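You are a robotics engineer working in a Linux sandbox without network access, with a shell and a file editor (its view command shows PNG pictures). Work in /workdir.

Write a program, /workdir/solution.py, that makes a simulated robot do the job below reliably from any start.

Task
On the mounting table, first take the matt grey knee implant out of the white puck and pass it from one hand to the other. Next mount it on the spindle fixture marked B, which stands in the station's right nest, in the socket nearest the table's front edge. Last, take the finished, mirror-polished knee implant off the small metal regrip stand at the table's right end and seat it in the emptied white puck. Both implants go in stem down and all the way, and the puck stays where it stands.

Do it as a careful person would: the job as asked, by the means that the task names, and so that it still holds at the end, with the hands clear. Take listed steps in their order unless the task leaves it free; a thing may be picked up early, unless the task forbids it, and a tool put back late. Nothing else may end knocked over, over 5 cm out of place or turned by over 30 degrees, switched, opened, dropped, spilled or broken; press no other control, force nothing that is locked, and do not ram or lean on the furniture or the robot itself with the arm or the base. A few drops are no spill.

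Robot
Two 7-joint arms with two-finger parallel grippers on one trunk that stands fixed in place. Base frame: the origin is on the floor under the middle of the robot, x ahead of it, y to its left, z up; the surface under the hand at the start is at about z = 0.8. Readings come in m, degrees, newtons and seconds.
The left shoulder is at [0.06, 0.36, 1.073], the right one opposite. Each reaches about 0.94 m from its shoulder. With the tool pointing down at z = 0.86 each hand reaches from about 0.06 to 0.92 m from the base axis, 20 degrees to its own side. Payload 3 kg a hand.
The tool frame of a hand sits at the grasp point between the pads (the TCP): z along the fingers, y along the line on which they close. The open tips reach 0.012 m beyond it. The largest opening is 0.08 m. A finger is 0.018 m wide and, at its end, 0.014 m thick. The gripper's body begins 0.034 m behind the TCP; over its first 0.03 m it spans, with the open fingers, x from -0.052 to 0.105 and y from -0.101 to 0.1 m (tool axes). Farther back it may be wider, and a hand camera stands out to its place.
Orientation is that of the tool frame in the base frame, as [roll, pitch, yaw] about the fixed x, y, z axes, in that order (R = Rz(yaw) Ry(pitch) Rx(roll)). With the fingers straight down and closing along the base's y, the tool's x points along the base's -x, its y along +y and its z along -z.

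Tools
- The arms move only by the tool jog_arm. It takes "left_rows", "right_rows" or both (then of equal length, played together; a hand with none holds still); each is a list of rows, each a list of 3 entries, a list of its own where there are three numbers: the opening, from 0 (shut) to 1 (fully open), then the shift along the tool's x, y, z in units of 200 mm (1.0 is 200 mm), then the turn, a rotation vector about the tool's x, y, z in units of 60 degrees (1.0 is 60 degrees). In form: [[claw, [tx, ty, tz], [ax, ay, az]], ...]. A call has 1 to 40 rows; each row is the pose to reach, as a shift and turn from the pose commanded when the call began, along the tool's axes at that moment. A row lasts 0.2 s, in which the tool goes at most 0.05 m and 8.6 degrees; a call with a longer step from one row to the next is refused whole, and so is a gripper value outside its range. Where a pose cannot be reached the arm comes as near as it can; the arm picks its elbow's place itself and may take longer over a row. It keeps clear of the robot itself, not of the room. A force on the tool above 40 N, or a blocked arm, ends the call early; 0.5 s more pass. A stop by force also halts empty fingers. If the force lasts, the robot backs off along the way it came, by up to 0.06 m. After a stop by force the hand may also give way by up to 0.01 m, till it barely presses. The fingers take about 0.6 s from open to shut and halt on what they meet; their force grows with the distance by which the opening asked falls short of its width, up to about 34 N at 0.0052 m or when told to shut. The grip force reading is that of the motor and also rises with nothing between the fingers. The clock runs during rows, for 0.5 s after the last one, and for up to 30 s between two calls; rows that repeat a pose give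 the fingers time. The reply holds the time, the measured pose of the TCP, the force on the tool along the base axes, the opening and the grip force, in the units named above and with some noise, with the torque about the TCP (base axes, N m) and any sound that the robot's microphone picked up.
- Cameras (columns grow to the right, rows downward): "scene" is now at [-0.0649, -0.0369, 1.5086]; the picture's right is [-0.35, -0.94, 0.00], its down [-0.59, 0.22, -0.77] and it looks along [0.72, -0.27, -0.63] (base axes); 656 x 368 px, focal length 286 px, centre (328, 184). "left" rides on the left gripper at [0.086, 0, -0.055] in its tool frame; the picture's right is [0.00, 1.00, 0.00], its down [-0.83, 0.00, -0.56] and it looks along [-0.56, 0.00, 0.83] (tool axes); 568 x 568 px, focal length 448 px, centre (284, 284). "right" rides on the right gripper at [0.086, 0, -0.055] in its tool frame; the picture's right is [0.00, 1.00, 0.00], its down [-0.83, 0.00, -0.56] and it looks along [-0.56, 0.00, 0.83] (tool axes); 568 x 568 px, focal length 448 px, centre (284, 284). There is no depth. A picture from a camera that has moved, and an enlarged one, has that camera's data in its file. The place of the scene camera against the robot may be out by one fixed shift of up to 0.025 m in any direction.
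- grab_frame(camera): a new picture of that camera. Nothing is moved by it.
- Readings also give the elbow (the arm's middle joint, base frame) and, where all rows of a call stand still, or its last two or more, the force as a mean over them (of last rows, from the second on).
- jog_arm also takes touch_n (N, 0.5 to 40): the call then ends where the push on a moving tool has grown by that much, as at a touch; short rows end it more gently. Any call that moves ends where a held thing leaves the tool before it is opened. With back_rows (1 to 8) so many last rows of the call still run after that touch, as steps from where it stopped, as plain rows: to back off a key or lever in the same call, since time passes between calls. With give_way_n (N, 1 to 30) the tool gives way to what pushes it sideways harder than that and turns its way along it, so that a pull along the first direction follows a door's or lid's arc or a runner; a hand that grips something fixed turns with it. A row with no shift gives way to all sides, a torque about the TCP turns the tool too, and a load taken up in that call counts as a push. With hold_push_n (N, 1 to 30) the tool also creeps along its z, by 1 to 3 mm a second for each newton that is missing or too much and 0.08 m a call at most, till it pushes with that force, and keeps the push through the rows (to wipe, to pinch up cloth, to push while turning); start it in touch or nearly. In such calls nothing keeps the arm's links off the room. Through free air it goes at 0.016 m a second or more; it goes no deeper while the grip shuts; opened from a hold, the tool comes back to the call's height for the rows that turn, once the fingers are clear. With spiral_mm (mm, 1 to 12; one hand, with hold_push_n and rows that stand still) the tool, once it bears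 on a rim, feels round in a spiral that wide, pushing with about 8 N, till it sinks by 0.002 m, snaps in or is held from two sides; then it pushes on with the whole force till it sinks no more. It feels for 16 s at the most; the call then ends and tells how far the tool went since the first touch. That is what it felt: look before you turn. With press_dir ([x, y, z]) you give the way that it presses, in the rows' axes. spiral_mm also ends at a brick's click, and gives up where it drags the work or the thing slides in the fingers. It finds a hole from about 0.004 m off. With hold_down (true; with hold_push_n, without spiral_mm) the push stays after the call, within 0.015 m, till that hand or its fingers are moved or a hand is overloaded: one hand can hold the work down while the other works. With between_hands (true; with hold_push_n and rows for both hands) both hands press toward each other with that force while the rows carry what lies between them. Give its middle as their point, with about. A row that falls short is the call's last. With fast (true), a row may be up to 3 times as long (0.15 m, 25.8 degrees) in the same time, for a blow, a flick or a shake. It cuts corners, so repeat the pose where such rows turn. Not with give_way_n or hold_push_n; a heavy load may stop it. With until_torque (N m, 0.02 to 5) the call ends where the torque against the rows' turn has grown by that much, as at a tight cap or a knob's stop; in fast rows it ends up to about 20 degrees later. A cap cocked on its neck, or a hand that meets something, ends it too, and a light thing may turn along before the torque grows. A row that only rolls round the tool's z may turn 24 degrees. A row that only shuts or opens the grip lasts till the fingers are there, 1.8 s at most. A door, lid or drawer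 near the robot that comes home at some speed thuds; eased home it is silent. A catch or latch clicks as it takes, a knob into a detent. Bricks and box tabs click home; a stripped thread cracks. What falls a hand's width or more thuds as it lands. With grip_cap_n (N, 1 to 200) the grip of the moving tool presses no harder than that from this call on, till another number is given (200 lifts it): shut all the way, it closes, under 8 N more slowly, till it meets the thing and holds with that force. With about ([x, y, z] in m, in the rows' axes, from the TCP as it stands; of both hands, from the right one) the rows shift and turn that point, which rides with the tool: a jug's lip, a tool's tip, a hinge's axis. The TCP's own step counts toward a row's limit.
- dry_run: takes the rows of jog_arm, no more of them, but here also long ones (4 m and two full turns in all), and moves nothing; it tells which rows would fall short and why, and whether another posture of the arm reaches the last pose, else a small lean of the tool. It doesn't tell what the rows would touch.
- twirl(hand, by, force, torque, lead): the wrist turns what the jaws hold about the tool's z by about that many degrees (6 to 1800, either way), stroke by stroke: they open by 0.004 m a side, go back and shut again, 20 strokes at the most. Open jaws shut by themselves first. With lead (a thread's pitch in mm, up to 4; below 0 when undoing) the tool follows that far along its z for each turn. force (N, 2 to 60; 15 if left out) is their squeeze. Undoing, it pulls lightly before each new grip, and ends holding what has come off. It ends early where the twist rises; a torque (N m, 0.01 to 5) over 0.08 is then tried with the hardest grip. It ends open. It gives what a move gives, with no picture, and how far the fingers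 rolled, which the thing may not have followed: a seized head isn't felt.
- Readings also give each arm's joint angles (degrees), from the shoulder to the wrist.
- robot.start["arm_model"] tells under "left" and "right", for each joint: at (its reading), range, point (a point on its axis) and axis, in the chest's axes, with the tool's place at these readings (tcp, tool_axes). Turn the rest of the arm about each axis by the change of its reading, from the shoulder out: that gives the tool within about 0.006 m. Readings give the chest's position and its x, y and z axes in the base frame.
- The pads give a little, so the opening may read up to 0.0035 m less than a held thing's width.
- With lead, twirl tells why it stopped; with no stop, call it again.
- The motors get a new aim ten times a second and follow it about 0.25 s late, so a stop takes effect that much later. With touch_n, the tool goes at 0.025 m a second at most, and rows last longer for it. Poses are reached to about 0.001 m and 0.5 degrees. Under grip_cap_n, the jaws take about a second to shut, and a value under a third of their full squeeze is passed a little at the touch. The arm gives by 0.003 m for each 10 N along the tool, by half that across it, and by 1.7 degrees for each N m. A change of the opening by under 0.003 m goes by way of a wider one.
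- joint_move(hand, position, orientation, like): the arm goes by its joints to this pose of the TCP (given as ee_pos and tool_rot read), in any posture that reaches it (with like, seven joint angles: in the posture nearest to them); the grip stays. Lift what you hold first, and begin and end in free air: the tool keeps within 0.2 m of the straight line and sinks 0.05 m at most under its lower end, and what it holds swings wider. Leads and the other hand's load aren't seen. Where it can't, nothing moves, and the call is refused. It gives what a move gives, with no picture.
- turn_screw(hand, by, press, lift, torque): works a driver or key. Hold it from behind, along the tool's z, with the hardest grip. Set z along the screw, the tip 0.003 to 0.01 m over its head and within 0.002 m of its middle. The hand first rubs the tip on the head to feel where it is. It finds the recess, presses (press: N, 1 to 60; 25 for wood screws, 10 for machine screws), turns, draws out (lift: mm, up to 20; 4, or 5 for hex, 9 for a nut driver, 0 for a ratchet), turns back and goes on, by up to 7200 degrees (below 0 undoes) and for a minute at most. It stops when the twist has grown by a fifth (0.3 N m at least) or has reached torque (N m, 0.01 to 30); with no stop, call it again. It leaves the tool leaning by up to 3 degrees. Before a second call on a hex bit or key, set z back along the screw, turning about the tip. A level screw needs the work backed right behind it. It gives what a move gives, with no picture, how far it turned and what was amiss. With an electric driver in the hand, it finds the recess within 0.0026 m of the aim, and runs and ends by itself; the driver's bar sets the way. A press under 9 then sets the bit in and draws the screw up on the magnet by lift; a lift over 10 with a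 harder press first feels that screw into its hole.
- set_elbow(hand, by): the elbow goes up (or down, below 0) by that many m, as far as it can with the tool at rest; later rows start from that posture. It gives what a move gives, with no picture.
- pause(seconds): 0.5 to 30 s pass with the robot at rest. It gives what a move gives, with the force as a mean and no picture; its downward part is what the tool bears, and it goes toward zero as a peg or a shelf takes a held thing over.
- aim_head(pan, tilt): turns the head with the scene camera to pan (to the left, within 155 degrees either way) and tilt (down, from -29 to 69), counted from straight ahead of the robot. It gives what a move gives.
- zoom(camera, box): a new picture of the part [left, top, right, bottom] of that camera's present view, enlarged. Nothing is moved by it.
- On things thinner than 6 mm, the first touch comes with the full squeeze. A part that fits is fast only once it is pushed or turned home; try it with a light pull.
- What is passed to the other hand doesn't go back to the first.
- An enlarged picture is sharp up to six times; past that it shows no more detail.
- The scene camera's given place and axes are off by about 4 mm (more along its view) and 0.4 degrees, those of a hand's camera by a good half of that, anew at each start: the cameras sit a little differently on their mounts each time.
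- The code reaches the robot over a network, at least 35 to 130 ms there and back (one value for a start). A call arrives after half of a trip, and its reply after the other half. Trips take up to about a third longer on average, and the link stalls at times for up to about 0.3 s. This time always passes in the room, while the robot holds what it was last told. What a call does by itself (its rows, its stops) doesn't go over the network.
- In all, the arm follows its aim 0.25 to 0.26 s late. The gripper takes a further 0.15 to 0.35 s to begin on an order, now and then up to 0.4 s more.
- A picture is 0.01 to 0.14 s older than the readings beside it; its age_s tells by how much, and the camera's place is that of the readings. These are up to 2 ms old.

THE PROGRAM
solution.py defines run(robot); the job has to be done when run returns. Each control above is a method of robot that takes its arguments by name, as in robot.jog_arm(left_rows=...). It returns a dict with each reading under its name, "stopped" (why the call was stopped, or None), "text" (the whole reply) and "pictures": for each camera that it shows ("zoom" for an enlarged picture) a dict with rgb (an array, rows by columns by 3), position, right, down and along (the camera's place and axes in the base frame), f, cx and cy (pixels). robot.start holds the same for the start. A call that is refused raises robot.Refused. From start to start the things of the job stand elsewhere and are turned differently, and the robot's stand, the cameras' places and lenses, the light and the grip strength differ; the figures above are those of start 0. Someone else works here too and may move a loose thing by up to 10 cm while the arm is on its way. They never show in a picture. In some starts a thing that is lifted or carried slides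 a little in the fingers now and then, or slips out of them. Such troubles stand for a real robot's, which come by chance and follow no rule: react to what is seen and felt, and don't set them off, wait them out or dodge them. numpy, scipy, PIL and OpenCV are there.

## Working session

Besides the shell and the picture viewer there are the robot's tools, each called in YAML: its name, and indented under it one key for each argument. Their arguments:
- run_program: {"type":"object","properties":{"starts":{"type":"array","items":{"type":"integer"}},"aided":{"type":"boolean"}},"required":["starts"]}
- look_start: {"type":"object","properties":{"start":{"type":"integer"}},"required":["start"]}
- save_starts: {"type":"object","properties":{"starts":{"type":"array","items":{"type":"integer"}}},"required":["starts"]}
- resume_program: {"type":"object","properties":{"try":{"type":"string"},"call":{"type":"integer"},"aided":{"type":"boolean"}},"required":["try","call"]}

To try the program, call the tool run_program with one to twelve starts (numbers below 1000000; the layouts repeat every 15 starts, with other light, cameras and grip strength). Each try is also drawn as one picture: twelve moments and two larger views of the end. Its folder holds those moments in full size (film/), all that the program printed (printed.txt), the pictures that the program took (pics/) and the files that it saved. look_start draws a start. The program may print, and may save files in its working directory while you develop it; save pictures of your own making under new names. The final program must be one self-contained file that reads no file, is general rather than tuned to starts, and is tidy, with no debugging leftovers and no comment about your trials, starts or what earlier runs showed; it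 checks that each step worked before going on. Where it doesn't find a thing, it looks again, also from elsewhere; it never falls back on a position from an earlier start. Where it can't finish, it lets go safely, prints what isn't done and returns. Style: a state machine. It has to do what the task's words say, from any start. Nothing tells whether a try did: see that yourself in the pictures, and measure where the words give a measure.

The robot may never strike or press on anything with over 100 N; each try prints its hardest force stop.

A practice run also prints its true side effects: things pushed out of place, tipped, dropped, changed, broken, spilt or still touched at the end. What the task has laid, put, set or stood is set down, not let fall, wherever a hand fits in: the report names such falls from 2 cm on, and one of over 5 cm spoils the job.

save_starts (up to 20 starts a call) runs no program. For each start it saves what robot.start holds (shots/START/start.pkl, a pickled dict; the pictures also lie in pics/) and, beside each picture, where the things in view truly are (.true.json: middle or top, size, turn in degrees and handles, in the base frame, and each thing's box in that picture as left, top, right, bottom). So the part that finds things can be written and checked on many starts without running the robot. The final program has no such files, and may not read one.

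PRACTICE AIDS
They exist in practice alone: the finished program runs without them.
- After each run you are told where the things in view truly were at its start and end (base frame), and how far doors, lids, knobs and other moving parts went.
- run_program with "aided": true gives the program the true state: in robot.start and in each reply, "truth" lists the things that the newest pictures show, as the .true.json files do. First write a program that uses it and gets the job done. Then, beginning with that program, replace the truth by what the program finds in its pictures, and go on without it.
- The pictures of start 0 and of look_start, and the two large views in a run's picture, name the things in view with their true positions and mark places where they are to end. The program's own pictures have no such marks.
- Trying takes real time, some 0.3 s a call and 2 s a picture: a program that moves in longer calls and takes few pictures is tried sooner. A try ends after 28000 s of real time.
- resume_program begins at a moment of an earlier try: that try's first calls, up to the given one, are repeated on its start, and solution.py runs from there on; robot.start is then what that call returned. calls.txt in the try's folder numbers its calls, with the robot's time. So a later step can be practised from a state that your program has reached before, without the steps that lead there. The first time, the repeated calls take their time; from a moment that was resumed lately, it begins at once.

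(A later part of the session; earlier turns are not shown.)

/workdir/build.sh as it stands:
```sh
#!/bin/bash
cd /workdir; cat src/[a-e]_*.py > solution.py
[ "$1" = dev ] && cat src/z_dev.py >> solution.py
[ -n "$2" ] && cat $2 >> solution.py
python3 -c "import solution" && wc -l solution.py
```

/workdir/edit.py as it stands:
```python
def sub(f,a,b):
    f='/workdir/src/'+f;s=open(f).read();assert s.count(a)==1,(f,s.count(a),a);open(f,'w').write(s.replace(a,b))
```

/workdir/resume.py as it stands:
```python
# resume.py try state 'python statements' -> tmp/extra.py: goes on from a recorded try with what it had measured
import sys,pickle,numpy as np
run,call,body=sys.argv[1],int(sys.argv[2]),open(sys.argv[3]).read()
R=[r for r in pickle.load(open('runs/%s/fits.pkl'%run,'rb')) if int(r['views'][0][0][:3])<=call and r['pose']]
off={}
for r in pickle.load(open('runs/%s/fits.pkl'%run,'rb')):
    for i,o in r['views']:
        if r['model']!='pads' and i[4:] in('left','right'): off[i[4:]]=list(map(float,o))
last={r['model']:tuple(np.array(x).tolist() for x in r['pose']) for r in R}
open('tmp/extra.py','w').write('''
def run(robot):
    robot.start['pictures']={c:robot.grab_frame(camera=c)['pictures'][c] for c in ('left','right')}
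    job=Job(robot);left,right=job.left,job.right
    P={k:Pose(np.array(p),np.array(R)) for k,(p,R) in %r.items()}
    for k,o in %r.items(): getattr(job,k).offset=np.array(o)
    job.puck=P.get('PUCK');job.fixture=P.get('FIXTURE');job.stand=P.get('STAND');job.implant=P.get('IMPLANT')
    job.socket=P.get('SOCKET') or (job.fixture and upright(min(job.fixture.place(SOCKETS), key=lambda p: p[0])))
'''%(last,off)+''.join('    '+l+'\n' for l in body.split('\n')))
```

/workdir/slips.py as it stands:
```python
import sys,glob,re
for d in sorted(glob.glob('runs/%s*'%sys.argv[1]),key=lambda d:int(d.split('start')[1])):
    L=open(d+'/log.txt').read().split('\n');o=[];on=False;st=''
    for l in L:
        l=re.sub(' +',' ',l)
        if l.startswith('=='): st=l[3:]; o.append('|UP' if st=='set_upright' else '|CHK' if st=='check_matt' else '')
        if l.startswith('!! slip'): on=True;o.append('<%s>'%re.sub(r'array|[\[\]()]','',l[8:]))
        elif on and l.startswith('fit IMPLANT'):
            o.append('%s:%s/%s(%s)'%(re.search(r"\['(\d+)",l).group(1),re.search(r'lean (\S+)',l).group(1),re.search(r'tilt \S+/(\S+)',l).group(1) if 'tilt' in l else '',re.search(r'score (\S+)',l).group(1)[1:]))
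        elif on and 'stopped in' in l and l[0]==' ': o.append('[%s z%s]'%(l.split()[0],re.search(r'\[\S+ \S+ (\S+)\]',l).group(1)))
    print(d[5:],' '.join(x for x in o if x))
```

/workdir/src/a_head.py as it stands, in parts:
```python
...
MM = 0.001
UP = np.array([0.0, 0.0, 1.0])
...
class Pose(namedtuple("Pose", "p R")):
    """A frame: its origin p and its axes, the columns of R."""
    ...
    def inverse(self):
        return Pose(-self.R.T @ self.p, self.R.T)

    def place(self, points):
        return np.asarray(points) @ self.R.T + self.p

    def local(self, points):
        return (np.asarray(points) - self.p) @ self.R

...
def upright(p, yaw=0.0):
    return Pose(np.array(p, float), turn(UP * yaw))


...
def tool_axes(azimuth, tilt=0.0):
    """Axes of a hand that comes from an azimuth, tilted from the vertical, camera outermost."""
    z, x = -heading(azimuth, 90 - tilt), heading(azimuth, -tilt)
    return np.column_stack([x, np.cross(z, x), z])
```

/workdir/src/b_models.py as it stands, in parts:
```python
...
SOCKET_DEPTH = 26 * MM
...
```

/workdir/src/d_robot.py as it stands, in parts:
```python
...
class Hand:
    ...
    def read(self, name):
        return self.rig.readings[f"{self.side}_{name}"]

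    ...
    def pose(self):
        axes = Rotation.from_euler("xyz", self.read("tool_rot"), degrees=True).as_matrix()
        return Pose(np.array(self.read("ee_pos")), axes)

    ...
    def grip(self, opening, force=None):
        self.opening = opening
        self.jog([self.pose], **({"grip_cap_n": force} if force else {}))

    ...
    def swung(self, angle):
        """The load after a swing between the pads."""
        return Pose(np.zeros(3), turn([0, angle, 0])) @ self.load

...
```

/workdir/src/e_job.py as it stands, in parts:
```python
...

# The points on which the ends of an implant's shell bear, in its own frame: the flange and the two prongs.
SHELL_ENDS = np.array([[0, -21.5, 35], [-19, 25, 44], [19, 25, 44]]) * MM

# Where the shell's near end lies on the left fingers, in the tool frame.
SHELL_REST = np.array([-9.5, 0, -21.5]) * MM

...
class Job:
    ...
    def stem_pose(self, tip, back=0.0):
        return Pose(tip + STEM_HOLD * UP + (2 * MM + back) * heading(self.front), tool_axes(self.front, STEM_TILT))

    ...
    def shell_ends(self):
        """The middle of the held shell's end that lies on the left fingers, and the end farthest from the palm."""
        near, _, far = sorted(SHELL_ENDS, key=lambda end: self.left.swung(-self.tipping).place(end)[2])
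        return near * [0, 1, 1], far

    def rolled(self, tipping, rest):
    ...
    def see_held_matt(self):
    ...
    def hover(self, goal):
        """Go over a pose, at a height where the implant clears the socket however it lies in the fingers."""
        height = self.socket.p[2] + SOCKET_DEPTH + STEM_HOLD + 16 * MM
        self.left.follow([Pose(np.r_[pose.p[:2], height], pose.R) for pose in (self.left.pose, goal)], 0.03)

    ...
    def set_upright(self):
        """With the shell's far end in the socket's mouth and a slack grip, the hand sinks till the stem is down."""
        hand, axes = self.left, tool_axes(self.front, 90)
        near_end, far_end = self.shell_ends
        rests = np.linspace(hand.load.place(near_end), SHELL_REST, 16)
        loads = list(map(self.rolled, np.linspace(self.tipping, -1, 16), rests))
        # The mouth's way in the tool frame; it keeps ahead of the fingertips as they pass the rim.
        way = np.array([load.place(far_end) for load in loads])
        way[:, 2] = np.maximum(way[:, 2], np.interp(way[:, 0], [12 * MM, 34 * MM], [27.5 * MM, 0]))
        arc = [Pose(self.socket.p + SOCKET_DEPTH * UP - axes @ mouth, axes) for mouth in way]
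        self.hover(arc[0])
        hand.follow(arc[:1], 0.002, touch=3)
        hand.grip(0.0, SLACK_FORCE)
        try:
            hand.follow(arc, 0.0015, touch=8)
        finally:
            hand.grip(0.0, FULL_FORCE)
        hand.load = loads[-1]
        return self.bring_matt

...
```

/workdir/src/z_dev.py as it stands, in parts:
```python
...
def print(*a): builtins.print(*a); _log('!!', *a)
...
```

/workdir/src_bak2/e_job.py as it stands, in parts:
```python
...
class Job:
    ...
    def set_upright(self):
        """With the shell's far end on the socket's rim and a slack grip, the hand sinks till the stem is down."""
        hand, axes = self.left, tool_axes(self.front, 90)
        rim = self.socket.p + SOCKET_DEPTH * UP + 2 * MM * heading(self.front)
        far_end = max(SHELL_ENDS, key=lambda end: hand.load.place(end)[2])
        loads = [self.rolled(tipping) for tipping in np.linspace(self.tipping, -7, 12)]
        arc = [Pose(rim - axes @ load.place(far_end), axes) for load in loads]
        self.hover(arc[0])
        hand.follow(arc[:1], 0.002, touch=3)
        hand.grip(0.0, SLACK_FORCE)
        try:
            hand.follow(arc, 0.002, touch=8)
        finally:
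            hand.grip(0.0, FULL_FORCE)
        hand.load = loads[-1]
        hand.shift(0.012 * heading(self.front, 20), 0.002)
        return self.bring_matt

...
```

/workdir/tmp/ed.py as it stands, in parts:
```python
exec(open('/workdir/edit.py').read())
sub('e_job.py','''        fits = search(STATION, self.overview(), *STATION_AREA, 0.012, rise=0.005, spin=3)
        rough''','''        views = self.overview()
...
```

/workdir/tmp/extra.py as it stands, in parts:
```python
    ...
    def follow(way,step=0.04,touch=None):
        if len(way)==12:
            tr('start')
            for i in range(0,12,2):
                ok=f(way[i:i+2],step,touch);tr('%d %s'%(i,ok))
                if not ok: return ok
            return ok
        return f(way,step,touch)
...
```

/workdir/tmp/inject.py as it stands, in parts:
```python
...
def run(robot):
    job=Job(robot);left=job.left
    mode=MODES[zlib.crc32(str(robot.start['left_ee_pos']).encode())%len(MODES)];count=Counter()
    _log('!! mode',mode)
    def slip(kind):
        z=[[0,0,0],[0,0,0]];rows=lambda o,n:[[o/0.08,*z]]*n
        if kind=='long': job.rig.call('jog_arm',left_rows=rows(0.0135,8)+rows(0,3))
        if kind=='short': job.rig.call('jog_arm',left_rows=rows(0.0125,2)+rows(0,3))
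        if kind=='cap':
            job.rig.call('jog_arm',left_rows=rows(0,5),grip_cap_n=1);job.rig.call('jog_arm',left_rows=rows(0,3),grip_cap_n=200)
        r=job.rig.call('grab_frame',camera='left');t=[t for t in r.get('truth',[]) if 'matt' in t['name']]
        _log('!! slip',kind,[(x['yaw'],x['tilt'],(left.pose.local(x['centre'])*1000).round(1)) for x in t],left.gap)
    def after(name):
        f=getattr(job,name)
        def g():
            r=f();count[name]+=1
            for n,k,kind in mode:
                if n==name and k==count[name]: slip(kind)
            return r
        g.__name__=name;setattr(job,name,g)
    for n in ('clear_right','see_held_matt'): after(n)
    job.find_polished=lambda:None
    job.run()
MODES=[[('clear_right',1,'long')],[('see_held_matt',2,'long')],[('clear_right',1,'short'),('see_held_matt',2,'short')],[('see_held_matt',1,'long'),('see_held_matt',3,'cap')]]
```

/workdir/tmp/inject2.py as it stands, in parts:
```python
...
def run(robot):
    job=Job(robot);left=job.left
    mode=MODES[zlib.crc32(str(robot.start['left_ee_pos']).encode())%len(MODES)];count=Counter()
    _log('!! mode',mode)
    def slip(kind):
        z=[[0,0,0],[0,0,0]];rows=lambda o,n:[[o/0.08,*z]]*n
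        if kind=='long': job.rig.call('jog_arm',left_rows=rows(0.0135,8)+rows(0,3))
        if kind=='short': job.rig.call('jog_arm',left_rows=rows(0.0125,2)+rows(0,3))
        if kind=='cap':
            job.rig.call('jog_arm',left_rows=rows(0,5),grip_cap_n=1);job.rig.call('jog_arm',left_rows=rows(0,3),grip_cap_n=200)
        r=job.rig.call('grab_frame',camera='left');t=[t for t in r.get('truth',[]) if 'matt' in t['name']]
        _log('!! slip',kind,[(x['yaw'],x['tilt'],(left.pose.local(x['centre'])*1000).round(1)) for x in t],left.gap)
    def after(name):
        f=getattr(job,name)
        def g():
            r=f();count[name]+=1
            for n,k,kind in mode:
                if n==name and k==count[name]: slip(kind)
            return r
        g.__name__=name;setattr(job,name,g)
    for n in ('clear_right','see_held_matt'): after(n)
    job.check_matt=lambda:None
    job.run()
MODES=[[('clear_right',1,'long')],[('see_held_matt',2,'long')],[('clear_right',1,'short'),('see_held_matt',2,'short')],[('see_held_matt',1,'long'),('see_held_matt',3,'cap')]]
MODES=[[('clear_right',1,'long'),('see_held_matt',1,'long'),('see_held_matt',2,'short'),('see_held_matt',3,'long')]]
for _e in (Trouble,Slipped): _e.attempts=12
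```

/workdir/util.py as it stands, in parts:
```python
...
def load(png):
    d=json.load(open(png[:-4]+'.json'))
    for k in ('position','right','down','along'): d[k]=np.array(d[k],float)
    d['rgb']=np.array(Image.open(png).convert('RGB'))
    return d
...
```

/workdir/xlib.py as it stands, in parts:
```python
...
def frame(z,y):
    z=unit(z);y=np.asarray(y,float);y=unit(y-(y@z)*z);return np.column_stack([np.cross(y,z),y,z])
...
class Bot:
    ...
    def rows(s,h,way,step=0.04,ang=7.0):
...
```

View /workdir/tmp/o.png

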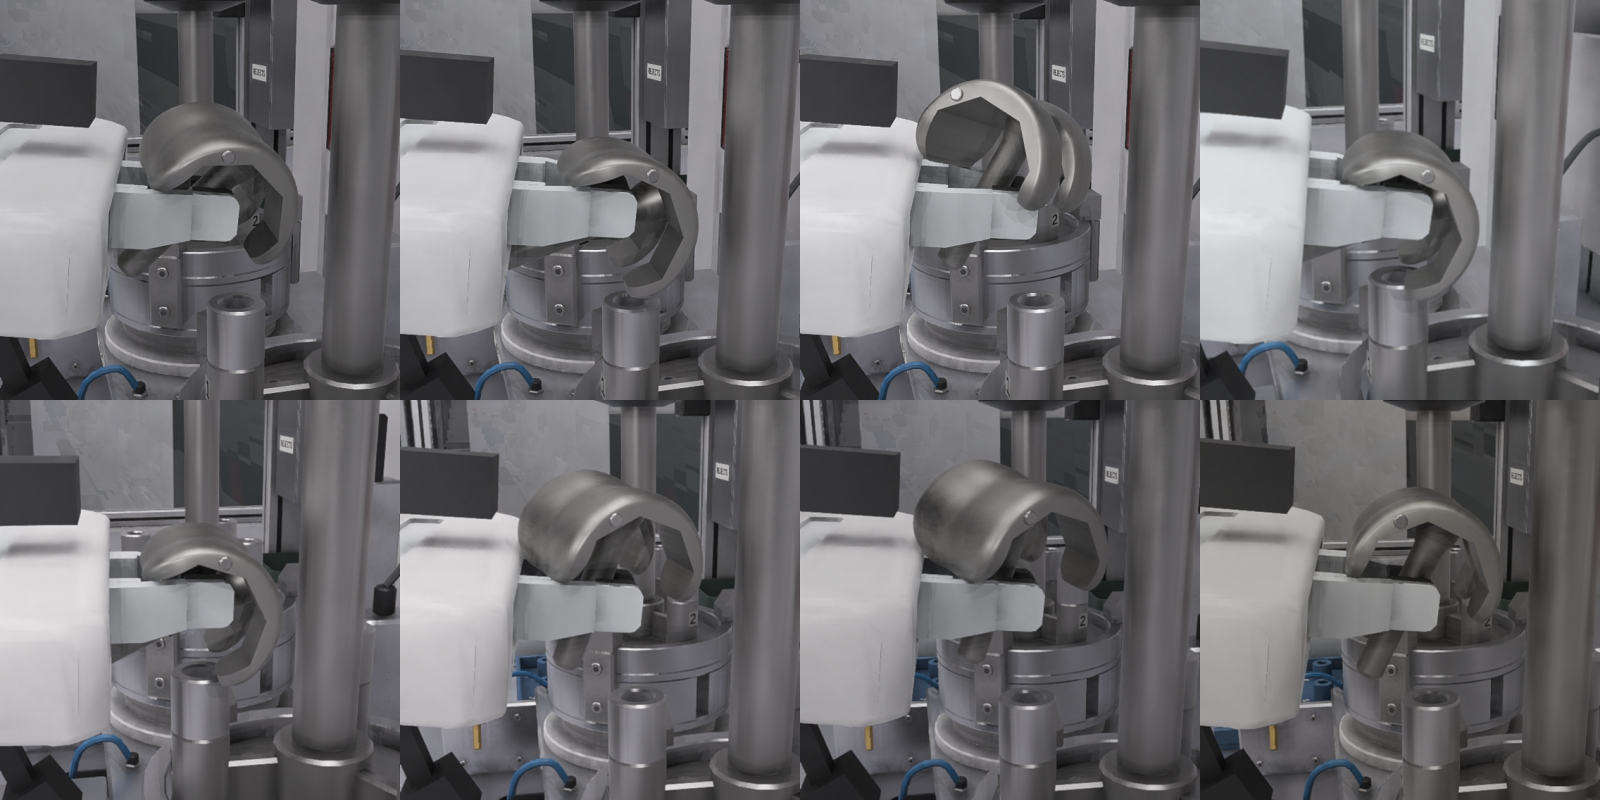

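```bash
cd /workdir && cat > tmp/body_cyc.py <<'E'
left.opening=0.0
left.load=job.stem_pose(np.zeros(3)).inverse()@upright([0,0,0],job.front+90)
V=dict(VARIANT)
def right_it():
    hand,axes=left,tool_axes(job.front,V.get('tilt',90))
    near,far=job.shell_ends;to=-1;clear=27.5
    if job.tipping>V['split']: far=np.array(V['end'])*MM;clear=V['clear'];to=V.get('to',-1)
    rests=np.linspace(hand.load.place(near),SHELL_REST+[0,0,V.get('rest',0)*MM],16)
    loads=list(map(job.rolled,np.linspace(job.tipping,to,16),rests))
    way=np.array([l.place(far) for l in loads]);way[:,2]+=V.get('off',0)*MM
    way[:,2]=np.maximum(way[:,2],np.interp(way[:,0],[12*MM,34*MM],[clear*MM,0]))
    arc=[Pose(job.socket.p+SOCKET_DEPTH*UP-axes@m,axes) for m in way]
    job.hover(arc[0]);hand.follow(arc[:1],0.002,touch=3);hand.grip(0.0,V.get('cap',1))
    ok=hand.follow(arc,0.002,touch=8);why=(job.rig.readings['stopped'] or '').replace('stopped in row ','').replace('(left hand): the','')[:10]
    m=(hand.pose.local(job.socket.p+SOCKET_DEPTH*UP)*1000).round()
    hand.grip(0.0,200);hand.load=loads[-1]
    return '' if ok else '[%s %d,%d]'%(why,m[0],m[2])
def see():
    job.hover(job.stem_pose(job.socket.p,back=0.01))
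    try: job.see_held_matt()
    except Slipped: pass
    tw=np.degrees(np.arcsin(left.load.R[1,1]));n=left.load.place(job.shell_ends[0])*1000
    return '%d(%d,%d tw%d)'%(job.tipping,n[0],n[2],tw)
z=[[0,0,0],[0,0,0]];rows=lambda o,n:[[o/0.08,*z]]*n
for c in range(CYCLES):
    o=[]
    try:
        o.append(see())
        for k in range(4):
            if job.tipping<6: break
            o.append(right_it());o.append(see())
    except Trouble as t: print(*o,t);break
    print(*o)
    job.rig.call('jog_arm',left_rows=rows(0.0125,2)+rows(0,3))
E
cat > cyc.sh <<'E'
#!/bin/bash
cd /workdir; sed "s/VARIANT/$3/; s/CYCLES/${4:-8}/" tmp/body_cyc.py > tmp/b.py; python3 resume.py $1 $2 tmp/b.py; ./build.sh dev tmp/extra.py
E
chmod +x cyc.sh; ./cyc.sh 062_start6 47 "split=-90,end=(0,27,46),clear=25.5"
```

```text
1259 solution.py
```

resume_program:
  try: "062_start6"
  call: 47

```text
start 6: the program ran to its end; ended at 372 s after 106 calls; force stops 0; side effects: casting is still touched; picture: runs/067_start6/film.png
truly, at the start (base frame, m): matt knee implant middle [0.552, -0.25, 0.859], turned -90.0 degrees; fixture B socket 1 top [0.745, 0.04, 1.03], turned -110.0 degrees; polished knee implant middle [0.595, -0.6, 1.029], turned -30.0 degrees; white puck socket top [0.552, -0.25, 0.82], turned -90.0 degrees; spindle fixture middle [0.8, 0.04, 1.19], turned -90.0 degrees
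truly, at the end (base frame, m): matt knee implant middle [0.726, 0.041, 1.091], turned -93.0 degrees; fixture B socket 1 top [0.745, 0.04, 1.03], turned -110.0 degrees; white puck socket top [0.553, -0.25, 0.82], turned -90.0 degrees; spindle fixture middle [0.8, 0.04, 1.19], turned -90.0 degrees; right turning nest middle [0.8, 0.04, 0.959], turned to 0.1 degrees (shut 0.0, open 360.0); catch tray middle [0.717, 0.03, 0.807], turned -90.0 degrees; spindle fixture middle [0.8, 0.36, 1.19], turned -90.0 degrees; left turning nest middle [0.8, 0.36, 0.959], turned to 0.0 degrees (shut 0.0, open 360.0); carrier puck middle [0.553, -0.25, 0.823], turned -90.0 degrees; catch tray middle [0.717, 0.35, 0.807], turned -90.0 degrees
truly, parts that move: right turning nest turns from 0 (shut) to 360 (open) degrees: -0 at the start, -0 to 0.1 on the way, 0.1 at the end; left turning nest turns from 0 (shut) to 360 (open) degrees: 0 at the start, 0 to 0 on the way, 0 at the end
62(-8,-21 tw0)  -1(-8,-22 tw-3)
63(-8,-19 tw0)  -2(-8,-20 tw2)
63(-7,-20 tw0)  -2(-7,-17 tw2)
64(-7,-20 tw0)  -2(-8,-16 tw0)
63(-8,-21 tw0)  0(-8,-24 tw0)
63(-7,-20 tw0)  3(-8,-21 tw0)
62(-7,-22 tw0) [12  force  15,20] 39(-6,-22 tw0)  -1(-8,-21 tw1)
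64(-8,-19 tw0)  0(-8,-21 tw4)
```

```bash
cd /workdir && python3 - <<'E'
from edit import sub
sub('e_job.py','[-9.5, 0, -21.5]','[-8, 0, -21]')
E
./cyc.sh 062_start4 54 "split=-90,end=(0,27,46),clear=25.5" 6; grep -n "^   5[2-5]" runs/062_start4/log.txt | cut -c1-60;  grep -n "^   6[2-5]" runs/062_start9/log.txt | cut -c1-60
```

```text
1259 solution.py
62:   53 t116 jog left 24 [0.7917, -0.0102, 1.0776] g10.5 F 
63:   54 t117 jog left 5 [0.7925, -0.0089, 1.0735] g10.5 F [
75:   63 t142 jog left 24 [0.7388, -0.0085, 1.0783] g11.3 F 
76:   64 t144 jog left 6 [0.7393, -0.01, 1.0746] g11.3 F [-0
```

resume_program:
  try: "062_start4"
  call: 54

```text
start 4: the program ran to its end; ended at 276 s after 66 calls; force stops 0; side effects: casting is still touched; picture: runs/068_start4/film.png
truly, at the start (base frame, m): matt knee implant middle [0.452, -0.3, 0.859], turned -90.0 degrees; fixture B socket 1 top [0.795, -0.01, 1.03], turned -110.0 degrees; polished knee implant middle [0.645, -0.65, 1.029], turned -30.0 degrees; white puck socket top [0.452, -0.3, 0.82], turned -90.0 degrees; spindle fixture middle [0.85, -0.01, 1.19], turned -90.0 degrees
truly, at the end (base frame, m): matt knee implant middle [0.776, -0.007, 1.09], turned -96.0 degrees; fixture B socket 1 top [0.795, -0.01, 1.03], turned -110.0 degrees; white puck socket top [0.452, -0.3, 0.82], turned -90.0 degrees; spindle fixture middle [0.85, -0.01, 1.19], turned -90.0 degrees; right turning nest middle [0.85, -0.01, 0.959], turned to 0.0 degrees (shut 0.0, open 360.0); catch tray middle [0.617, -0.02, 0.807], turned -90.0 degrees; spindle fixture middle [0.85, 0.31, 1.19], turned -90.0 degrees; left turning nest middle [0.85, 0.31, 0.959], turned to 0.0 degrees (shut 0.0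, open 360.0)
truly, parts that move: right turning nest turns from 0 (shut) to 360 (open) degrees: -0 at the start, -0 to -0 on the way, 0 at the end; left turning nest turns from 0 (shut) to 360 (open) degrees: 0 at the start, 0 to 0 on the way, 0 at the end; middle table drawer slides from 0 (shut) to 380 (open) mm: 0 at the start, 0 to 0 on the way, 0 at the end; right table drawer slides from 0 (shut) to 380 (open) mm: 0 at the start, 0 to 0 on the way, 0 at the end
68(-8,-9 tw0)  -2(-7,-20 tw1)
62(-7,-20 tw0)  -1(-8,-22 tw2)
62(-7,-21 tw0)  -1(-8,-22 tw2)
-1(-7,-22 tw2)
63(-8,-19 tw0)  -1(-7,-21 tw1)
63(-8,-20 tw0)  -1(-7,-21 tw2)
```

```bash
cd /workdir && ./cyc.sh 062_start9 64 "split=-90,end=(0,27,46),clear=25.5" 6
```

```text
1259 solution.py
```

resume_program:
  try: "062_start9"
  call: 64

```text
start 9: the program ran to its end; ended at 319 s after 75 calls; force stops 0; side effects: casting is still touched; picture: runs/069_start9/film.png
truly, at the start (base frame, m): matt knee implant middle [0.411, -0.3, 0.859], turned -90.0 degrees; fixture B socket 1 top [0.745, -0.01, 1.03], turned -110.0 degrees; polished knee implant middle [0.578, -0.666, 1.029], turned 133.0 degrees; white puck socket top [0.411, -0.3, 0.82], turned -90.0 degrees
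truly, at the end (base frame, m): matt knee implant middle [0.723, -0.007, 1.092], turned -100.0 degrees; fixture B socket 1 top [0.745, -0.01, 1.03], turned -110.0 degrees; white puck socket top [0.411, -0.3, 0.82], turned -90.0 degrees; spindle fixture middle [0.8, -0.01, 1.19], turned -90.0 degrees; right turning nest middle [0.8, -0.01, 0.959], turned to 0.0 degrees (shut 0.0, open 360.0); catch tray middle [0.576, -0.02, 0.807], turned -90.0 degrees; spindle fixture middle [0.8, 0.31, 1.19], turned -90.0 degrees; left turning nest middle [0.8, 0.31, 0.959], turned to 0.0 degrees (shut 0.0, open 360.0)
truly, parts that move: right turning nest turns from 0 (shut) to 360 (open) degrees: -0 at the start, -0 to -0 on the way, 0 at the end; left turning nest turns from 0 (shut) to 360 (open) degrees: 0 at the start, 0 to 0 on the way, 0 at the end; middle table drawer slides from 0 (shut) to 380 (open) mm: 0 at the start, 0 to 0 on the way, 0 at the end; right table drawer slides from 0 (shut) to 380 (open) mm: 0 at the start, 0 to 0 on the way, 0 at the end
34(-10,-4 tw10)  1(-9,-7 tw20)
95(-10,3 tw0)  -3(-6,-16 tw0)
64(-8,-19 tw0)  -1(-8,-21 tw2)
64(-8,-19 tw0)  0(-7,-19 tw1)
63(-8,-20 tw0)  0(-8,-22 tw2)
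63(-8,-20 tw0)  -1(-8,-21 tw0)
```

```bash
cd /workdir && ./cyc.sh 062_start5 50 "split=-90,end=(0,27,46),clear=25.5" 8
```

```text
1259 solution.py
```

resume_program:
  try: "062_start5"
  call: 50

```text
start 5: the program ran to its end; ended at 361 s after 98 calls; force stops 0; side effects: casting is still touched; picture: runs/070_start5/film.png
truly, at the start (base frame, m): matt knee implant middle [0.505, -0.3, 0.859], turned -90.0 degrees; fixture B socket 1 top [0.845, -0.01, 1.03], turned -110.0 degrees; polished knee implant middle [0.695, -0.65, 1.029], turned -30.0 degrees; white puck socket top [0.505, -0.3, 0.82], turned -90.0 degrees
truly, at the end (base frame, m): matt knee implant middle [0.824, -0.005, 1.092], turned -100.0 degrees; fixture B socket 1 top [0.845, -0.01, 1.03], turned -110.0 degrees; white puck socket top [0.505, -0.3, 0.82], turned -90.0 degrees; spindle fixture middle [0.9, -0.01, 1.19], turned -90.0 degrees; right turning nest middle [0.9, -0.01, 0.959], turned to -0.0 degrees (shut 0.0, open 360.0); catch tray middle [0.67, -0.02, 0.807], turned -90.0 degrees; spindle fixture middle [0.9, 0.31, 1.19], turned -90.0 degrees; left turning nest middle [0.9, 0.31, 0.959], turned to 0.0 degrees (shut 0.0, open 360.0)
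truly, parts that move: right turning nest turns from 0 (shut) to 360 (open) degrees: -0 at the start, -0 to -0 on the way, -0 at the end; left turning nest turns from 0 (shut) to 360 (open) degrees: 0 at the start, 0 to 0 on the way, 0 at the end; middle table drawer slides from 0 (shut) to 380 (open) mm: 0 at the start, 0 to 0 on the way, 0 at the end; right table drawer slides from 0 (shut) to 380 (open) mm: 0 at the start, 0 to 0 on the way, 0 at the end
62(-7,-21 tw0)  -1(-7,-22 tw2)
63(-8,-20 tw0)  2(-7,-27 tw0)
63(-7,-21 tw0)  0(-7,-21 tw-1)
62(-7,-21 tw0)  0(-7,-20 tw0)
63(-7,-21 tw0)  3(-7,-27 tw0)
62(-8,-22 tw0)  0(-7,-21 tw1)
62(-7,-21 tw0)  -2(-7,-21 tw0)
62(-7,-21 tw0)  0(-7,-25 tw0)
```

```bash
cd /workdir && python3 - <<'E'
from edit import sub
sub('e_job.py','''# The points on which the ends of an implant's shell bear, in its own frame: the flange and the two prongs.
SHELL_ENDS = np.array([[0, -21.5, 35], [-19, 25, 44], [19, 25, 44]]) * MM

# Where the shell's near end lies on the left fingers, in the tool frame.
''','''# The points on which the two ends of an implant's shell bear, in its own frame,
# and the point of the left fingers on which the near one lies, in the tool frame.
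SHELL_ENDS = np.array([[0, -21.5, 35], [0, 27, 46]]) * MM
''')
sub('e_job.py','''        """The middle of the held shell's end that lies on the left fingers, and the end farthest from the palm."""
        near, _, far = sorted(SHELL_ENDS, key=lambda end: self.left.swung(-self.tipping).place(end)[2])
        return near * [0, 1, 1], far
''','''        """The ends of the held implant's shell: the one near the left palm, and the far one."""
        return sorted(SHELL_ENDS, key=lambda end: self.left.swung(-self.tipping).place(end)[2])
''')
sub('e_job.py','''        """With the shell's far end in the socket's mouth and a slack grip, the hand sinks till the stem is down."""
''','''        """With the shell's far end on the socket's rim and a slack grip, the hand sinks till the stem is down."""
''')
sub('e_job.py','''        # The mouth's way in the tool frame; it keeps ahead of the fingertips as they pass the rim.
''','''        # The way of the rim's middle in the tool frame; it keeps ahead of the fingertips as they pass.
''')
sub('e_job.py','[27.5 * MM, 0]','[25.5 * MM, 0]')
sub('e_job.py','axes @ mouth, axes) for mouth in way]','axes @ rim, axes) for rim in way]')
sub('e_job.py','hand.follow(arc, 0.0015, touch=8)','hand.follow(arc, 0.002, touch=8)')
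s=open('tmp/inject2.py').read().replace("for _e in (Trouble,Slipped): _e.attempts=12\n","").replace("    job.check_matt=lambda:None\n","    job.find_polished=lambda:None\n")
s+="MODES=[[('clear_right',1,'long'),('see_held_matt',2,'short')],[('see_held_matt',1,'short'),('see_held_matt',3,'long')],[('see_held_matt',2,'long')]]\n"
open('tmp/inject2.py','w').write(s)
E
./build.sh dev tmp/inject2.py
```

```text
1244 solution.py
```

run_program:
  starts: [1,3,4,8,9,12,13,14]
  aided: true

```text
start 1: the program ran to its end; ended at 275 s after 119 calls; force stops 0; side effects: none; picture: runs/071_start1/film.png
truly, at the start (base frame, m): matt knee implant middle [0.465, -0.3, 0.859], turned -90.0 degrees; fixture B socket 1 top [0.795, -0.01, 1.03], turned -110.0 degrees; polished knee implant middle [0.645, -0.65, 1.029], turned -30.0 degrees; white puck socket top [0.465, -0.3, 0.82], turned -90.0 degrees
truly, at the end (base frame, m): matt knee implant middle [0.835, -0.055, 1.033], turned 158.0 degrees; fixture B socket 1 top [0.795, -0.01, 1.03], turned -110.0 degrees; polished knee implant middle [0.645, -0.65, 1.029], turned -30.0 degrees; white puck socket top [0.465, -0.3, 0.82], turned -90.0 degrees; catch tray middle [0.63, -0.02, 0.807], turned -90.0 degrees; right turning nest middle [0.85, -0.01, 0.959], turned to 0.2 degrees (shut 0.0, open 360.0); spindle fixture middle [0.85, -0.01, 1.19], turned -90.0 degrees; left turning nest middle [0.85, 0.31, 0.959], turned to 0.0 degrees (shut 0.0, open 360.0); spindle fixture middle [0.85, 0.31, 1.19], turned -90.0 degrees; middle table drawer middle [0.57, 0.257, 0.665], slid to 0.0 (shut 0.0, open 0.38)
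truly, parts that move: right turning nest turns from 0 (shut) to 360 (open) degrees: -0 at the start, -0 to 0.2 on the way, 0.2 at the end; left turning nest turns from 0 (shut) to 360 (open) degrees: 0 at the start, 0 to 0 on the way, 0 at the end; middle table drawer slides from 0 (shut) to 380 (open) mm: 0 at the start, 0 to 0 on the way, 0 at the end; right table drawer slides from 0 (shut) to 380 (open) mm: 0 at the start, 0 to 0 on the way, 0 at the end
bring_matt: the matt implant has tipped over in the fingers
bring_matt: the matt implant has tipped over in the fingers
insert_matt: the matt implant has tipped over in the fingers
check_matt: the matt implant is not seen where it was expected
check_matt: the matt implant is not seen where it was expected
check_matt: the matt implant is not seen where it was expected
check_matt: the matt implant is not seen where it was expected
Not done: mounting the matt implant on fixture B; seating the polished implant in the puck

start 3: the program ran to its end; ended at 203 s after 103 calls; force stops 0; side effects: none; picture: runs/071_start3/film.png
truly, at the start (base frame, m): matt knee implant middle [0.447, -0.3, 0.859], turned -90.0 degrees; fixture B socket 1 top [0.795, -0.01, 1.03], turned -110.0 degrees; polished knee implant middle [0.645, -0.65, 1.029], turned -30.0 degrees; white puck socket top [0.447, -0.3, 0.82], turned -90.0 degrees
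truly, at the end (base frame, m): matt knee implant middle [0.797, -0.023, 1.087], turned -61.0 degrees; fixture B socket 1 top [0.795, -0.01, 1.03], turned -110.0 degrees; polished knee implant middle [0.645, -0.65, 1.029], turned -30.0 degrees; white puck socket top [0.447, -0.3, 0.82], turned -90.0 degrees; catch tray middle [0.612, -0.02, 0.807], turned -90.0 degrees; right turning nest middle [0.85, -0.01, 0.959], turned to 0.1 degrees (shut 0.0, open 360.0); spindle fixture middle [0.85, -0.01, 1.19], turned -90.0 degrees; left turning nest middle [0.85, 0.31, 0.959], turned to 0.0 degrees (shut 0.0, open 360.0); spindle fixture middle [0.85, 0.31, 1.19], turned -90.0 degrees; middle table drawer middle [0.57, 0.257, 0.665], slid to 0.0 (shut 0.0, open 0.38)
truly, parts that move: right turning nest turns from 0 (shut) to 360 (open) degrees: -0 at the start, -0 to 0.1 on the way, 0.1 at the end; left turning nest turns from 0 (shut) to 360 (open) degrees: 0 at the start, 0 to 0 on the way, 0 at the end; middle table drawer slides from 0 (shut) to 380 (open) mm: 0 at the start, 0 to 0 on the way, 0 at the end; right table drawer slides from 0 (shut) to 380 (open) mm: 0 at the start, 0 to 0 on the way, 0 at the end
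insert_matt: the matt implant has tipped over in the fingers
insert_matt: the matt implant has tipped over in the fingers
check_matt: the matt implant is not seen where it was expected
check_matt: the matt implant is not seen where it was expected
check_matt: the matt implant is not seen where it was expected
check_matt: the matt implant is not seen where it was expected
Not done: mounting the matt implant on fixture B; seating the polished implant in the puck

start 4: the program ran to its end; ended at 171 s after 84 calls; force stops 0; side effects: none; picture: runs/071_start4/film.png
truly, at the start (base frame, m): matt knee implant middle [0.452, -0.3, 0.859], turned -90.0 degrees; fixture B socket 1 top [0.795, -0.01, 1.03], turned -110.0 degrees; polished knee implant middle [0.645, -0.65, 1.029], turned -30.0 degrees; white puck socket top [0.452, -0.3, 0.82], turned -90.0 degrees; spindle fixture middle [0.85, -0.01, 1.19], turned -90.0 degrees
truly, at the end (base frame, m): matt knee implant middle [0.796, -0.01, 1.069], turned -95.0 degrees; fixture B socket 1 top [0.795, -0.01, 1.03], turned -110.0 degrees; white puck socket top [0.452, -0.3, 0.82], turned -90.0 degrees; spindle fixture middle [0.85, -0.01, 1.19], turned -90.0 degrees; catch tray middle [0.617, -0.02, 0.807], turned -90.0 degrees; right turning nest middle [0.85, -0.01, 0.959], turned to 0.0 degrees (shut 0.0, open 360.0); catch tray middle [0.617, 0.3, 0.807], turned -90.0 degrees; left turning nest middle [0.85, 0.31, 0.959], turned to 0.0 degrees (shut 0.0, open 360.0); spindle fixture middle [0.85, 0.31, 1.19], turned -90.0 degrees; middle table drawer middle [0.57, 0.257, 0.665], slid to 0.0 (shut 0.0, open 0.38)
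truly, parts that move: right turning nest turns from 0 (shut) to 360 (open) degrees: -0 at the start, -0 to -0 on the way, 0 at the end; left turning nest turns from 0 (shut) to 360 (open) degrees: 0 at the start, 0 to 0 on the way, 0 at the end; middle table drawer slides from 0 (shut) to 380 (open) mm: 0 at the start, 0 to 0 on the way, 0 at the end; right table drawer slides from 0 (shut) to 380 (open) mm: 0 at the start, 0 to 0 on the way, 0 at the end
insert_matt: the matt implant has tipped over in the fingers
Not done: seating the polished implant in the puck

start 8: the program ran to its end; ended at 195 s after 93 calls; force stops 0; side effects: none; picture: runs/071_start8/film.png
truly, at the start (base frame, m): matt knee implant middle [0.428, -0.35, 0.859], turned -90.0 degrees; fixture B socket 1 top [0.745, -0.06, 1.03], turned -110.0 degrees; polished knee implant middle [0.595, -0.7, 1.029], turned -30.0 degrees; white puck socket top [0.428, -0.35, 0.82], turned -90.0 degrees; spindle fixture middle [0.8, -0.06, 1.19], turned -90.0 degrees
truly, at the end (base frame, m): matt knee implant middle [0.743, -0.061, 1.069], turned -74.0 degrees; fixture B socket 1 top [0.745, -0.06, 1.03], turned -110.0 degrees; polished knee implant middle [0.595, -0.7, 1.029], turned -30.0 degrees; white puck socket top [0.428, -0.35, 0.82], turned -90.0 degrees; spindle fixture middle [0.8, -0.06, 1.19], turned -90.0 degrees; right turning nest middle [0.8, -0.06, 0.959], turned to 0.2 degrees (shut 0.0, open 360.0); catch tray middle [0.593, -0.07, 0.807], turned -90.0 degrees; catch tray middle [0.593, 0.25, 0.807], turned -90.0 degrees; left turning nest middle [0.8, 0.26, 0.959], turned to 0.0 degrees (shut 0.0, open 360.0); spindle fixture middle [0.8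, 0.26, 1.19], turned -90.0 degrees; middle table drawer middle [0.52, 0.207, 0.665], slid to 0.0 (shut 0.0, open 0.38)
truly, parts that move: right turning nest turns from 0 (shut) to 360 (open) degrees: -0 at the start, -0 to 0.2 on the way, 0.2 at the end; left turning nest turns from 0 (shut) to 360 (open) degrees: 0 at the start, 0 to 0 on the way, 0 at the end; middle table drawer slides from 0 (shut) to 380 (open) mm: 0 at the start, 0 to 0 on the way, 0 at the end; right table drawer slides from 0 (shut) to 380 (open) mm: 0 at the start, 0 to 0 on the way, 0 at the end
bring_matt: the matt implant has tipped over in the fingers
insert_matt: the matt implant has tipped over in the fingers
Not done: seating the polished implant in the puck

start 9: the program ran to its end; ended at 177 s after 84 calls; force stops 0; side effects: none; picture: runs/071_start9/film.png
truly, at the start (base frame, m): matt knee implant middle [0.411, -0.3, 0.859], turned -90.0 degrees; fixture B socket 1 top [0.745, -0.01, 1.03], turned -110.0 degrees; polished knee implant middle [0.578, -0.666, 1.029], turned 133.0 degrees; white puck socket top [0.411, -0.3, 0.82], turned -90.0 degrees
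truly, at the end (base frame, m): matt knee implant middle [0.746, -0.01, 1.069], turned -99.0 degrees; fixture B socket 1 top [0.745, -0.01, 1.03], turned -110.0 degrees; white puck socket top [0.411, -0.3, 0.82], turned -90.0 degrees; spindle fixture middle [0.8, -0.01, 1.19], turned -90.0 degrees; catch tray middle [0.576, -0.02, 0.807], turned -90.0 degrees; right turning nest middle [0.8, -0.01, 0.959], turned to 0.0 degrees (shut 0.0, open 360.0); catch tray middle [0.576, 0.3, 0.807], turned -90.0 degrees; left turning nest middle [0.8, 0.31, 0.959], turned to 0.0 degrees (shut 0.0, open 360.0); spindle fixture middle [0.8, 0.31, 1.19], turned -90.0 degrees; middle table drawer middle [0.52, 0.257, 0.665], slid to 0.0 (shut 0.0, open 0.38)
truly, parts that move: right turning nest turns from 0 (shut) to 360 (open) degrees: -0 at the start, -0 to -0 on the way, 0 at the end; left turning nest turns from 0 (shut) to 360 (open) degrees: 0 at the start, 0 to 0 on the way, 0 at the end; middle table drawer slides from 0 (shut) to 380 (open) mm: 0 at the start, 0 to 0 on the way, 0 at the end; right table drawer slides from 0 (shut) to 380 (open) mm: 0 at the start, 0 to 0 on the way, 0 at the end
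insert_matt: the matt implant has tipped over in the fingers
Not done: seating the polished implant in the puck

start 12: the program ran to its end; ended at 168 s after 84 calls; force stops 0; side effects: none; picture: runs/071_start12/film.png
truly, at the start (base frame, m): matt knee implant middle [0.422, -0.3, 0.859], turned -90.0 degrees; fixture B socket 1 top [0.745, -0.01, 1.03], turned -110.0 degrees; polished knee implant middle [0.595, -0.65, 1.029], turned -30.0 degrees; spindle fixture middle [0.8, -0.01, 1.19], turned -90.0 degrees
truly, at the end (base frame, m): matt knee implant middle [0.746, -0.011, 1.069], turned -93.0 degrees; fixture B socket 1 top [0.745, -0.01, 1.03], turned -110.0 degrees; white puck socket top [0.422, -0.3, 0.82], turned -90.0 degrees; spindle fixture middle [0.8, -0.01, 1.19], turned -90.0 degrees; catch tray middle [0.587, -0.02, 0.807], turned -90.0 degrees; right turning nest middle [0.8, -0.01, 0.959], turned to 0.0 degrees (shut 0.0, open 360.0); catch tray middle [0.587, 0.3, 0.807], turned -90.0 degrees; left turning nest middle [0.8, 0.31, 0.959], turned to 0.0 degrees (shut 0.0, open 360.0); spindle fixture middle [0.8, 0.31, 1.19], turned -90.0 degrees; middle table drawer middle [0.52, 0.257, 0.665], slid to 0.0 (shut 0.0, open 0.38)
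truly, parts that move: right turning nest turns from 0 (shut) to 360 (open) degrees: -0 at the start, -0 to -0 on the way, 0 at the end; left turning nest turns from 0 (shut) to 360 (open) degrees: 0 at the start, 0 to 0 on the way, 0 at the end; middle table drawer slides from 0 (shut) to 380 (open) mm: 0 at the start, 0 to 0 on the way, 0 at the end; right table drawer slides from 0 (shut) to 380 (open) mm: 0 at the start, 0 to 0 on the way, 0 at the end
insert_matt: the matt implant has tipped over in the fingers
Not done: seating the polished implant in the puck

start 13: the program ran to its end; ended at 246 s after 121 calls; force stops 0; side effects: none; picture: runs/071_start13/film.png
truly, at the start (base frame, m): matt knee implant middle [0.56, -0.3, 0.859], turned -90.0 degrees; fixture B socket 1 top [0.845, -0.01, 1.03], turned -110.0 degrees; polished knee implant middle [0.695, -0.65, 1.029], turned -30.0 degrees; white puck socket top [0.56, -0.3, 0.82], turned -90.0 degrees; spindle fixture middle [0.9, -0.01, 1.19], turned -90.0 degrees
truly, at the end (base frame, m): matt knee implant middle [0.846, -0.01, 1.069], turned -90.0 degrees; fixture B socket 1 top [0.845, -0.01, 1.03], turned -110.0 degrees; white puck socket top [0.56, -0.3, 0.82], turned -90.0 degrees; spindle fixture middle [0.9, -0.01, 1.19], turned -90.0 degrees; right turning nest middle [0.9, -0.01, 0.959], turned to -0.0 degrees (shut 0.0, open 360.0); catch tray middle [0.725, -0.02, 0.807], turned -90.0 degrees; catch tray middle [0.725, 0.3, 0.807], turned -90.0 degrees; left turning nest middle [0.9, 0.31, 0.959], turned to 0.0 degrees (shut 0.0, open 360.0); spindle fixture middle [0.9, 0.31, 1.19], turned -90.0 degrees; middle table drawer middle [0.62, 0.257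, 0.665], slid to 0.0 (shut 0.0, open 0.38); carrier puck middle [0.56, -0.3, 0.823], turned -90.0 degrees
truly, parts that move: right turning nest turns from 0 (shut) to 360 (open) degrees: -0 at the start, -0 to -0 on the way, -0 at the end; left turning nest turns from 0 (shut) to 360 (open) degrees: 0 at the start, 0 to 0 on the way, 0 at the end; middle table drawer slides from 0 (shut) to 380 (open) mm: 0 at the start, 0 to 0 on the way, 0 at the end; right table drawer slides from 0 (shut) to 380 (open) mm: 0 at the start, 0 to 0 on the way, 0 at the end
insert_matt: the matt implant has tipped over in the fingers
insert_matt: the matt implant has tipped over in the fingers
Not done: seating the polished implant in the puck

start 14: the program ran to its end; ended at 238 s after 111 calls; force stops 0; side effects: none; picture: runs/071_start14/film.png
truly, at the start (base frame, m): matt knee implant middle [0.454, -0.3, 0.859], turned -90.0 degrees; fixture B socket 1 top [0.745, -0.01, 1.03], turned -110.0 degrees; polished knee implant middle [0.595, -0.65, 1.029], turned -30.0 degrees; white puck socket top [0.454, -0.3, 0.82], turned -90.0 degrees; spindle fixture middle [0.8, -0.01, 1.19], turned -90.0 degrees
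truly, at the end (base frame, m): matt knee implant middle [0.746, -0.01, 1.069], turned -97.0 degrees; fixture B socket 1 top [0.745, -0.01, 1.03], turned -110.0 degrees; white puck socket top [0.454, -0.3, 0.82], turned -90.0 degrees; spindle fixture middle [0.8, -0.01, 1.19], turned -90.0 degrees; right turning nest middle [0.8, -0.01, 0.959], turned to -0.0 degrees (shut 0.0, open 360.0); catch tray middle [0.619, -0.02, 0.807], turned -90.0 degrees; catch tray middle [0.619, 0.3, 0.807], turned -90.0 degrees; left turning nest middle [0.8, 0.31, 0.959], turned to 0.0 degrees (shut 0.0, open 360.0); spindle fixture middle [0.8, 0.31, 1.19], turned -90.0 degrees; middle table drawer middle [0.52, 0.257, 0.665], slid to 0.0 (shut 0.0, open 0.38); carrier puck middle [0.454, -0.3, 0.823], turned -90.0 degrees
truly, parts that move: right turning nest turns from 0 (shut) to 360 (open) degrees: -0 at the start, -0 to -0 on the way, -0 at the end; left turning nest turns from 0 (shut) to 360 (open) degrees: 0 at the start, 0 to 0 on the way, 0 at the end; middle table drawer slides from 0 (shut) to 380 (open) mm: 0 at the start, 0 to 0 on the way, 0 at the end; right table drawer slides from 0 (shut) to 380 (open) mm: 0 at the start, 0 to 0 on the way, 0 at the end
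insert_matt: the matt implant has tipped over in the fingers
insert_matt: the stem did not enter the socket
bring_matt: the matt implant is not seen where it was expected
bring_matt: the matt implant has tipped over in the fingers
Not done: seating the polished implant in the puck
```

```bash
cd /workdir && python3 slips.py 071
```

```text
071_start1 <long -100.0, 67,  9.5, 0.5, -8.6 0.0115> 049:68.0/67(.39) |UP [54 z1.0834] 057:64.3/64(.40) |UP 065:3.7/4(.43) 068:0.2/1(.46) <short -89.0, 35, -1.4, -0.4, 11.5 0.0115> [72 z1.0899] 074:34.7/35(.43) |UP 082:4.8/5(.43) 085:0.5/0(.36) [87 z1.0818] 089:0.5/0(.37) [91 z1.0816] 093:0.6/0(.36) [95 z1.0799] 097:0.6/0(.37) 101:0.5/0(.42) |CHK 105:2.2/168(.13) |CHK 108:1.0/168(.15) |CHK 111:5.4/168(.18) |CHK 114:4.6/168(.12)
071_start3 <short -100.0, 68,  8.8, 0.2, -8.1 0.0117> 053:66.5/67(.39) |UP 061:2.0/2(.47) 064:0.2/0(.51) <long -88.0, 32, -4.2, -0.2, 14.  0.0116> [68 z1.0875] 070:32.0/32(.42) |UP 078:5.7/6(.41) 081:0.2/0(.43) 085:0.5/0(.48) |CHK 089:3.2/21(.11) |CHK 092:8.6/21(.13) |CHK 095:5.1/21(.14) |CHK 098:7.5/21(.16)
071_start4 <long -93.0, 75,  8.9, -0.9, -0.6 0.0125> [53 z1.0853] 055:74.8/75(.37) |UP 063:3.0/4(.45) 066:0.5/1(.48) 070:1.5/1(.44) |CHK 074:3.9/4(.41) [78 z1.0795] 082:0.8/0(.42)
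071_start8 <long -107.0, 68,  9.4, -0. , -7.8 0.0122> 047:67.5/67(.45) |UP 055:2.7/2(.51) 058:0.8/0(.50) <short -94.0, 38, -3.1, -0.3, 11.7 0.0115> [62 z1.0881] 064:37.5/37(.46) |UP [67 z1.0631] 072:5.7/6(.48) 075:0.6/0(.47) 079:0.2/0(.49) |CHK 083:4.2/4(.54) [87 z1.0803] 091:4.3/4(.55)
071_start9 <long -100.0, 78, 9.4, 0.3, 3.4 0.0115> [54 z1.0747] 055:77.3/77(.41) |UP 063:1.5/2(.43) 066:0.8/1(.50) 070:0.7/1(.46) |CHK 074:5.4/5(.45) [78 z1.0794] 082:0.5/0(.47)
071_start12 <long -97.0, 72, 9.2, 0.2, 3.9 0.0114> [53 z1.0885] 055:72.5/73(.42) |UP 063:3.0/3(.47) 066:0.3/0(.47) 070:0.6/1(.50) |CHK 074:4.5/5(.51) [78 z1.0792] 082:0.3/0(.50)
071_start13 <short -100.0, 67,  9.1, 0.4, -8.1 0.0116> 051:66.4/67(.36) |UP 059:3.3/3(.46) 062:0.5/0(.54) <long -95.0, 74, 7.2, 0. , 4.  0.0115> [66 z1.0867] 068:73.8/73(.44) |UP [71 z1.0889] 076:7.6/7(.44) 079:0.7/1(.43) [81 z1.0821] 083:0.7/1(.45) [85 z1.0781] 087:0.1/0(.45) [89 z1.0819] 091:0.7/1(.42) [93 z1.0801] 095:0.5/0(.47) [97 z1.0822] 099:1.1/1(.43) [101 z1.0821] 103:0.7/1(.47) 107:0.3/0(.45) |CHK 111:5.1/5(.47) [115 z1.0783] 119:0.4/0(.49)
071_start14 <short -100.0, 68,  8.8, -0.4, -8.2 0.0121> 051:65.4/65(.35) |UP 059:9.8/9(.40) 062:2.9/2(.49) <long -93.0, 67,  9.1, -1. , -1.3 0.0128> [67 z1.0774] 068:26.0/66(.32) 071:73.8/73(.26) 074:72.9/73(.39) |UP 082:6.7/5(.43) 085:1.1/2(.52) [87 z1.0836] 089:0.5/1(.50) [91 z1.084] 093:2.9/3(.45) 097:0.7/2(.48) |CHK 101:5.2/5(.39) [105 z1.0794] 109:0.4/0(.45)
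```

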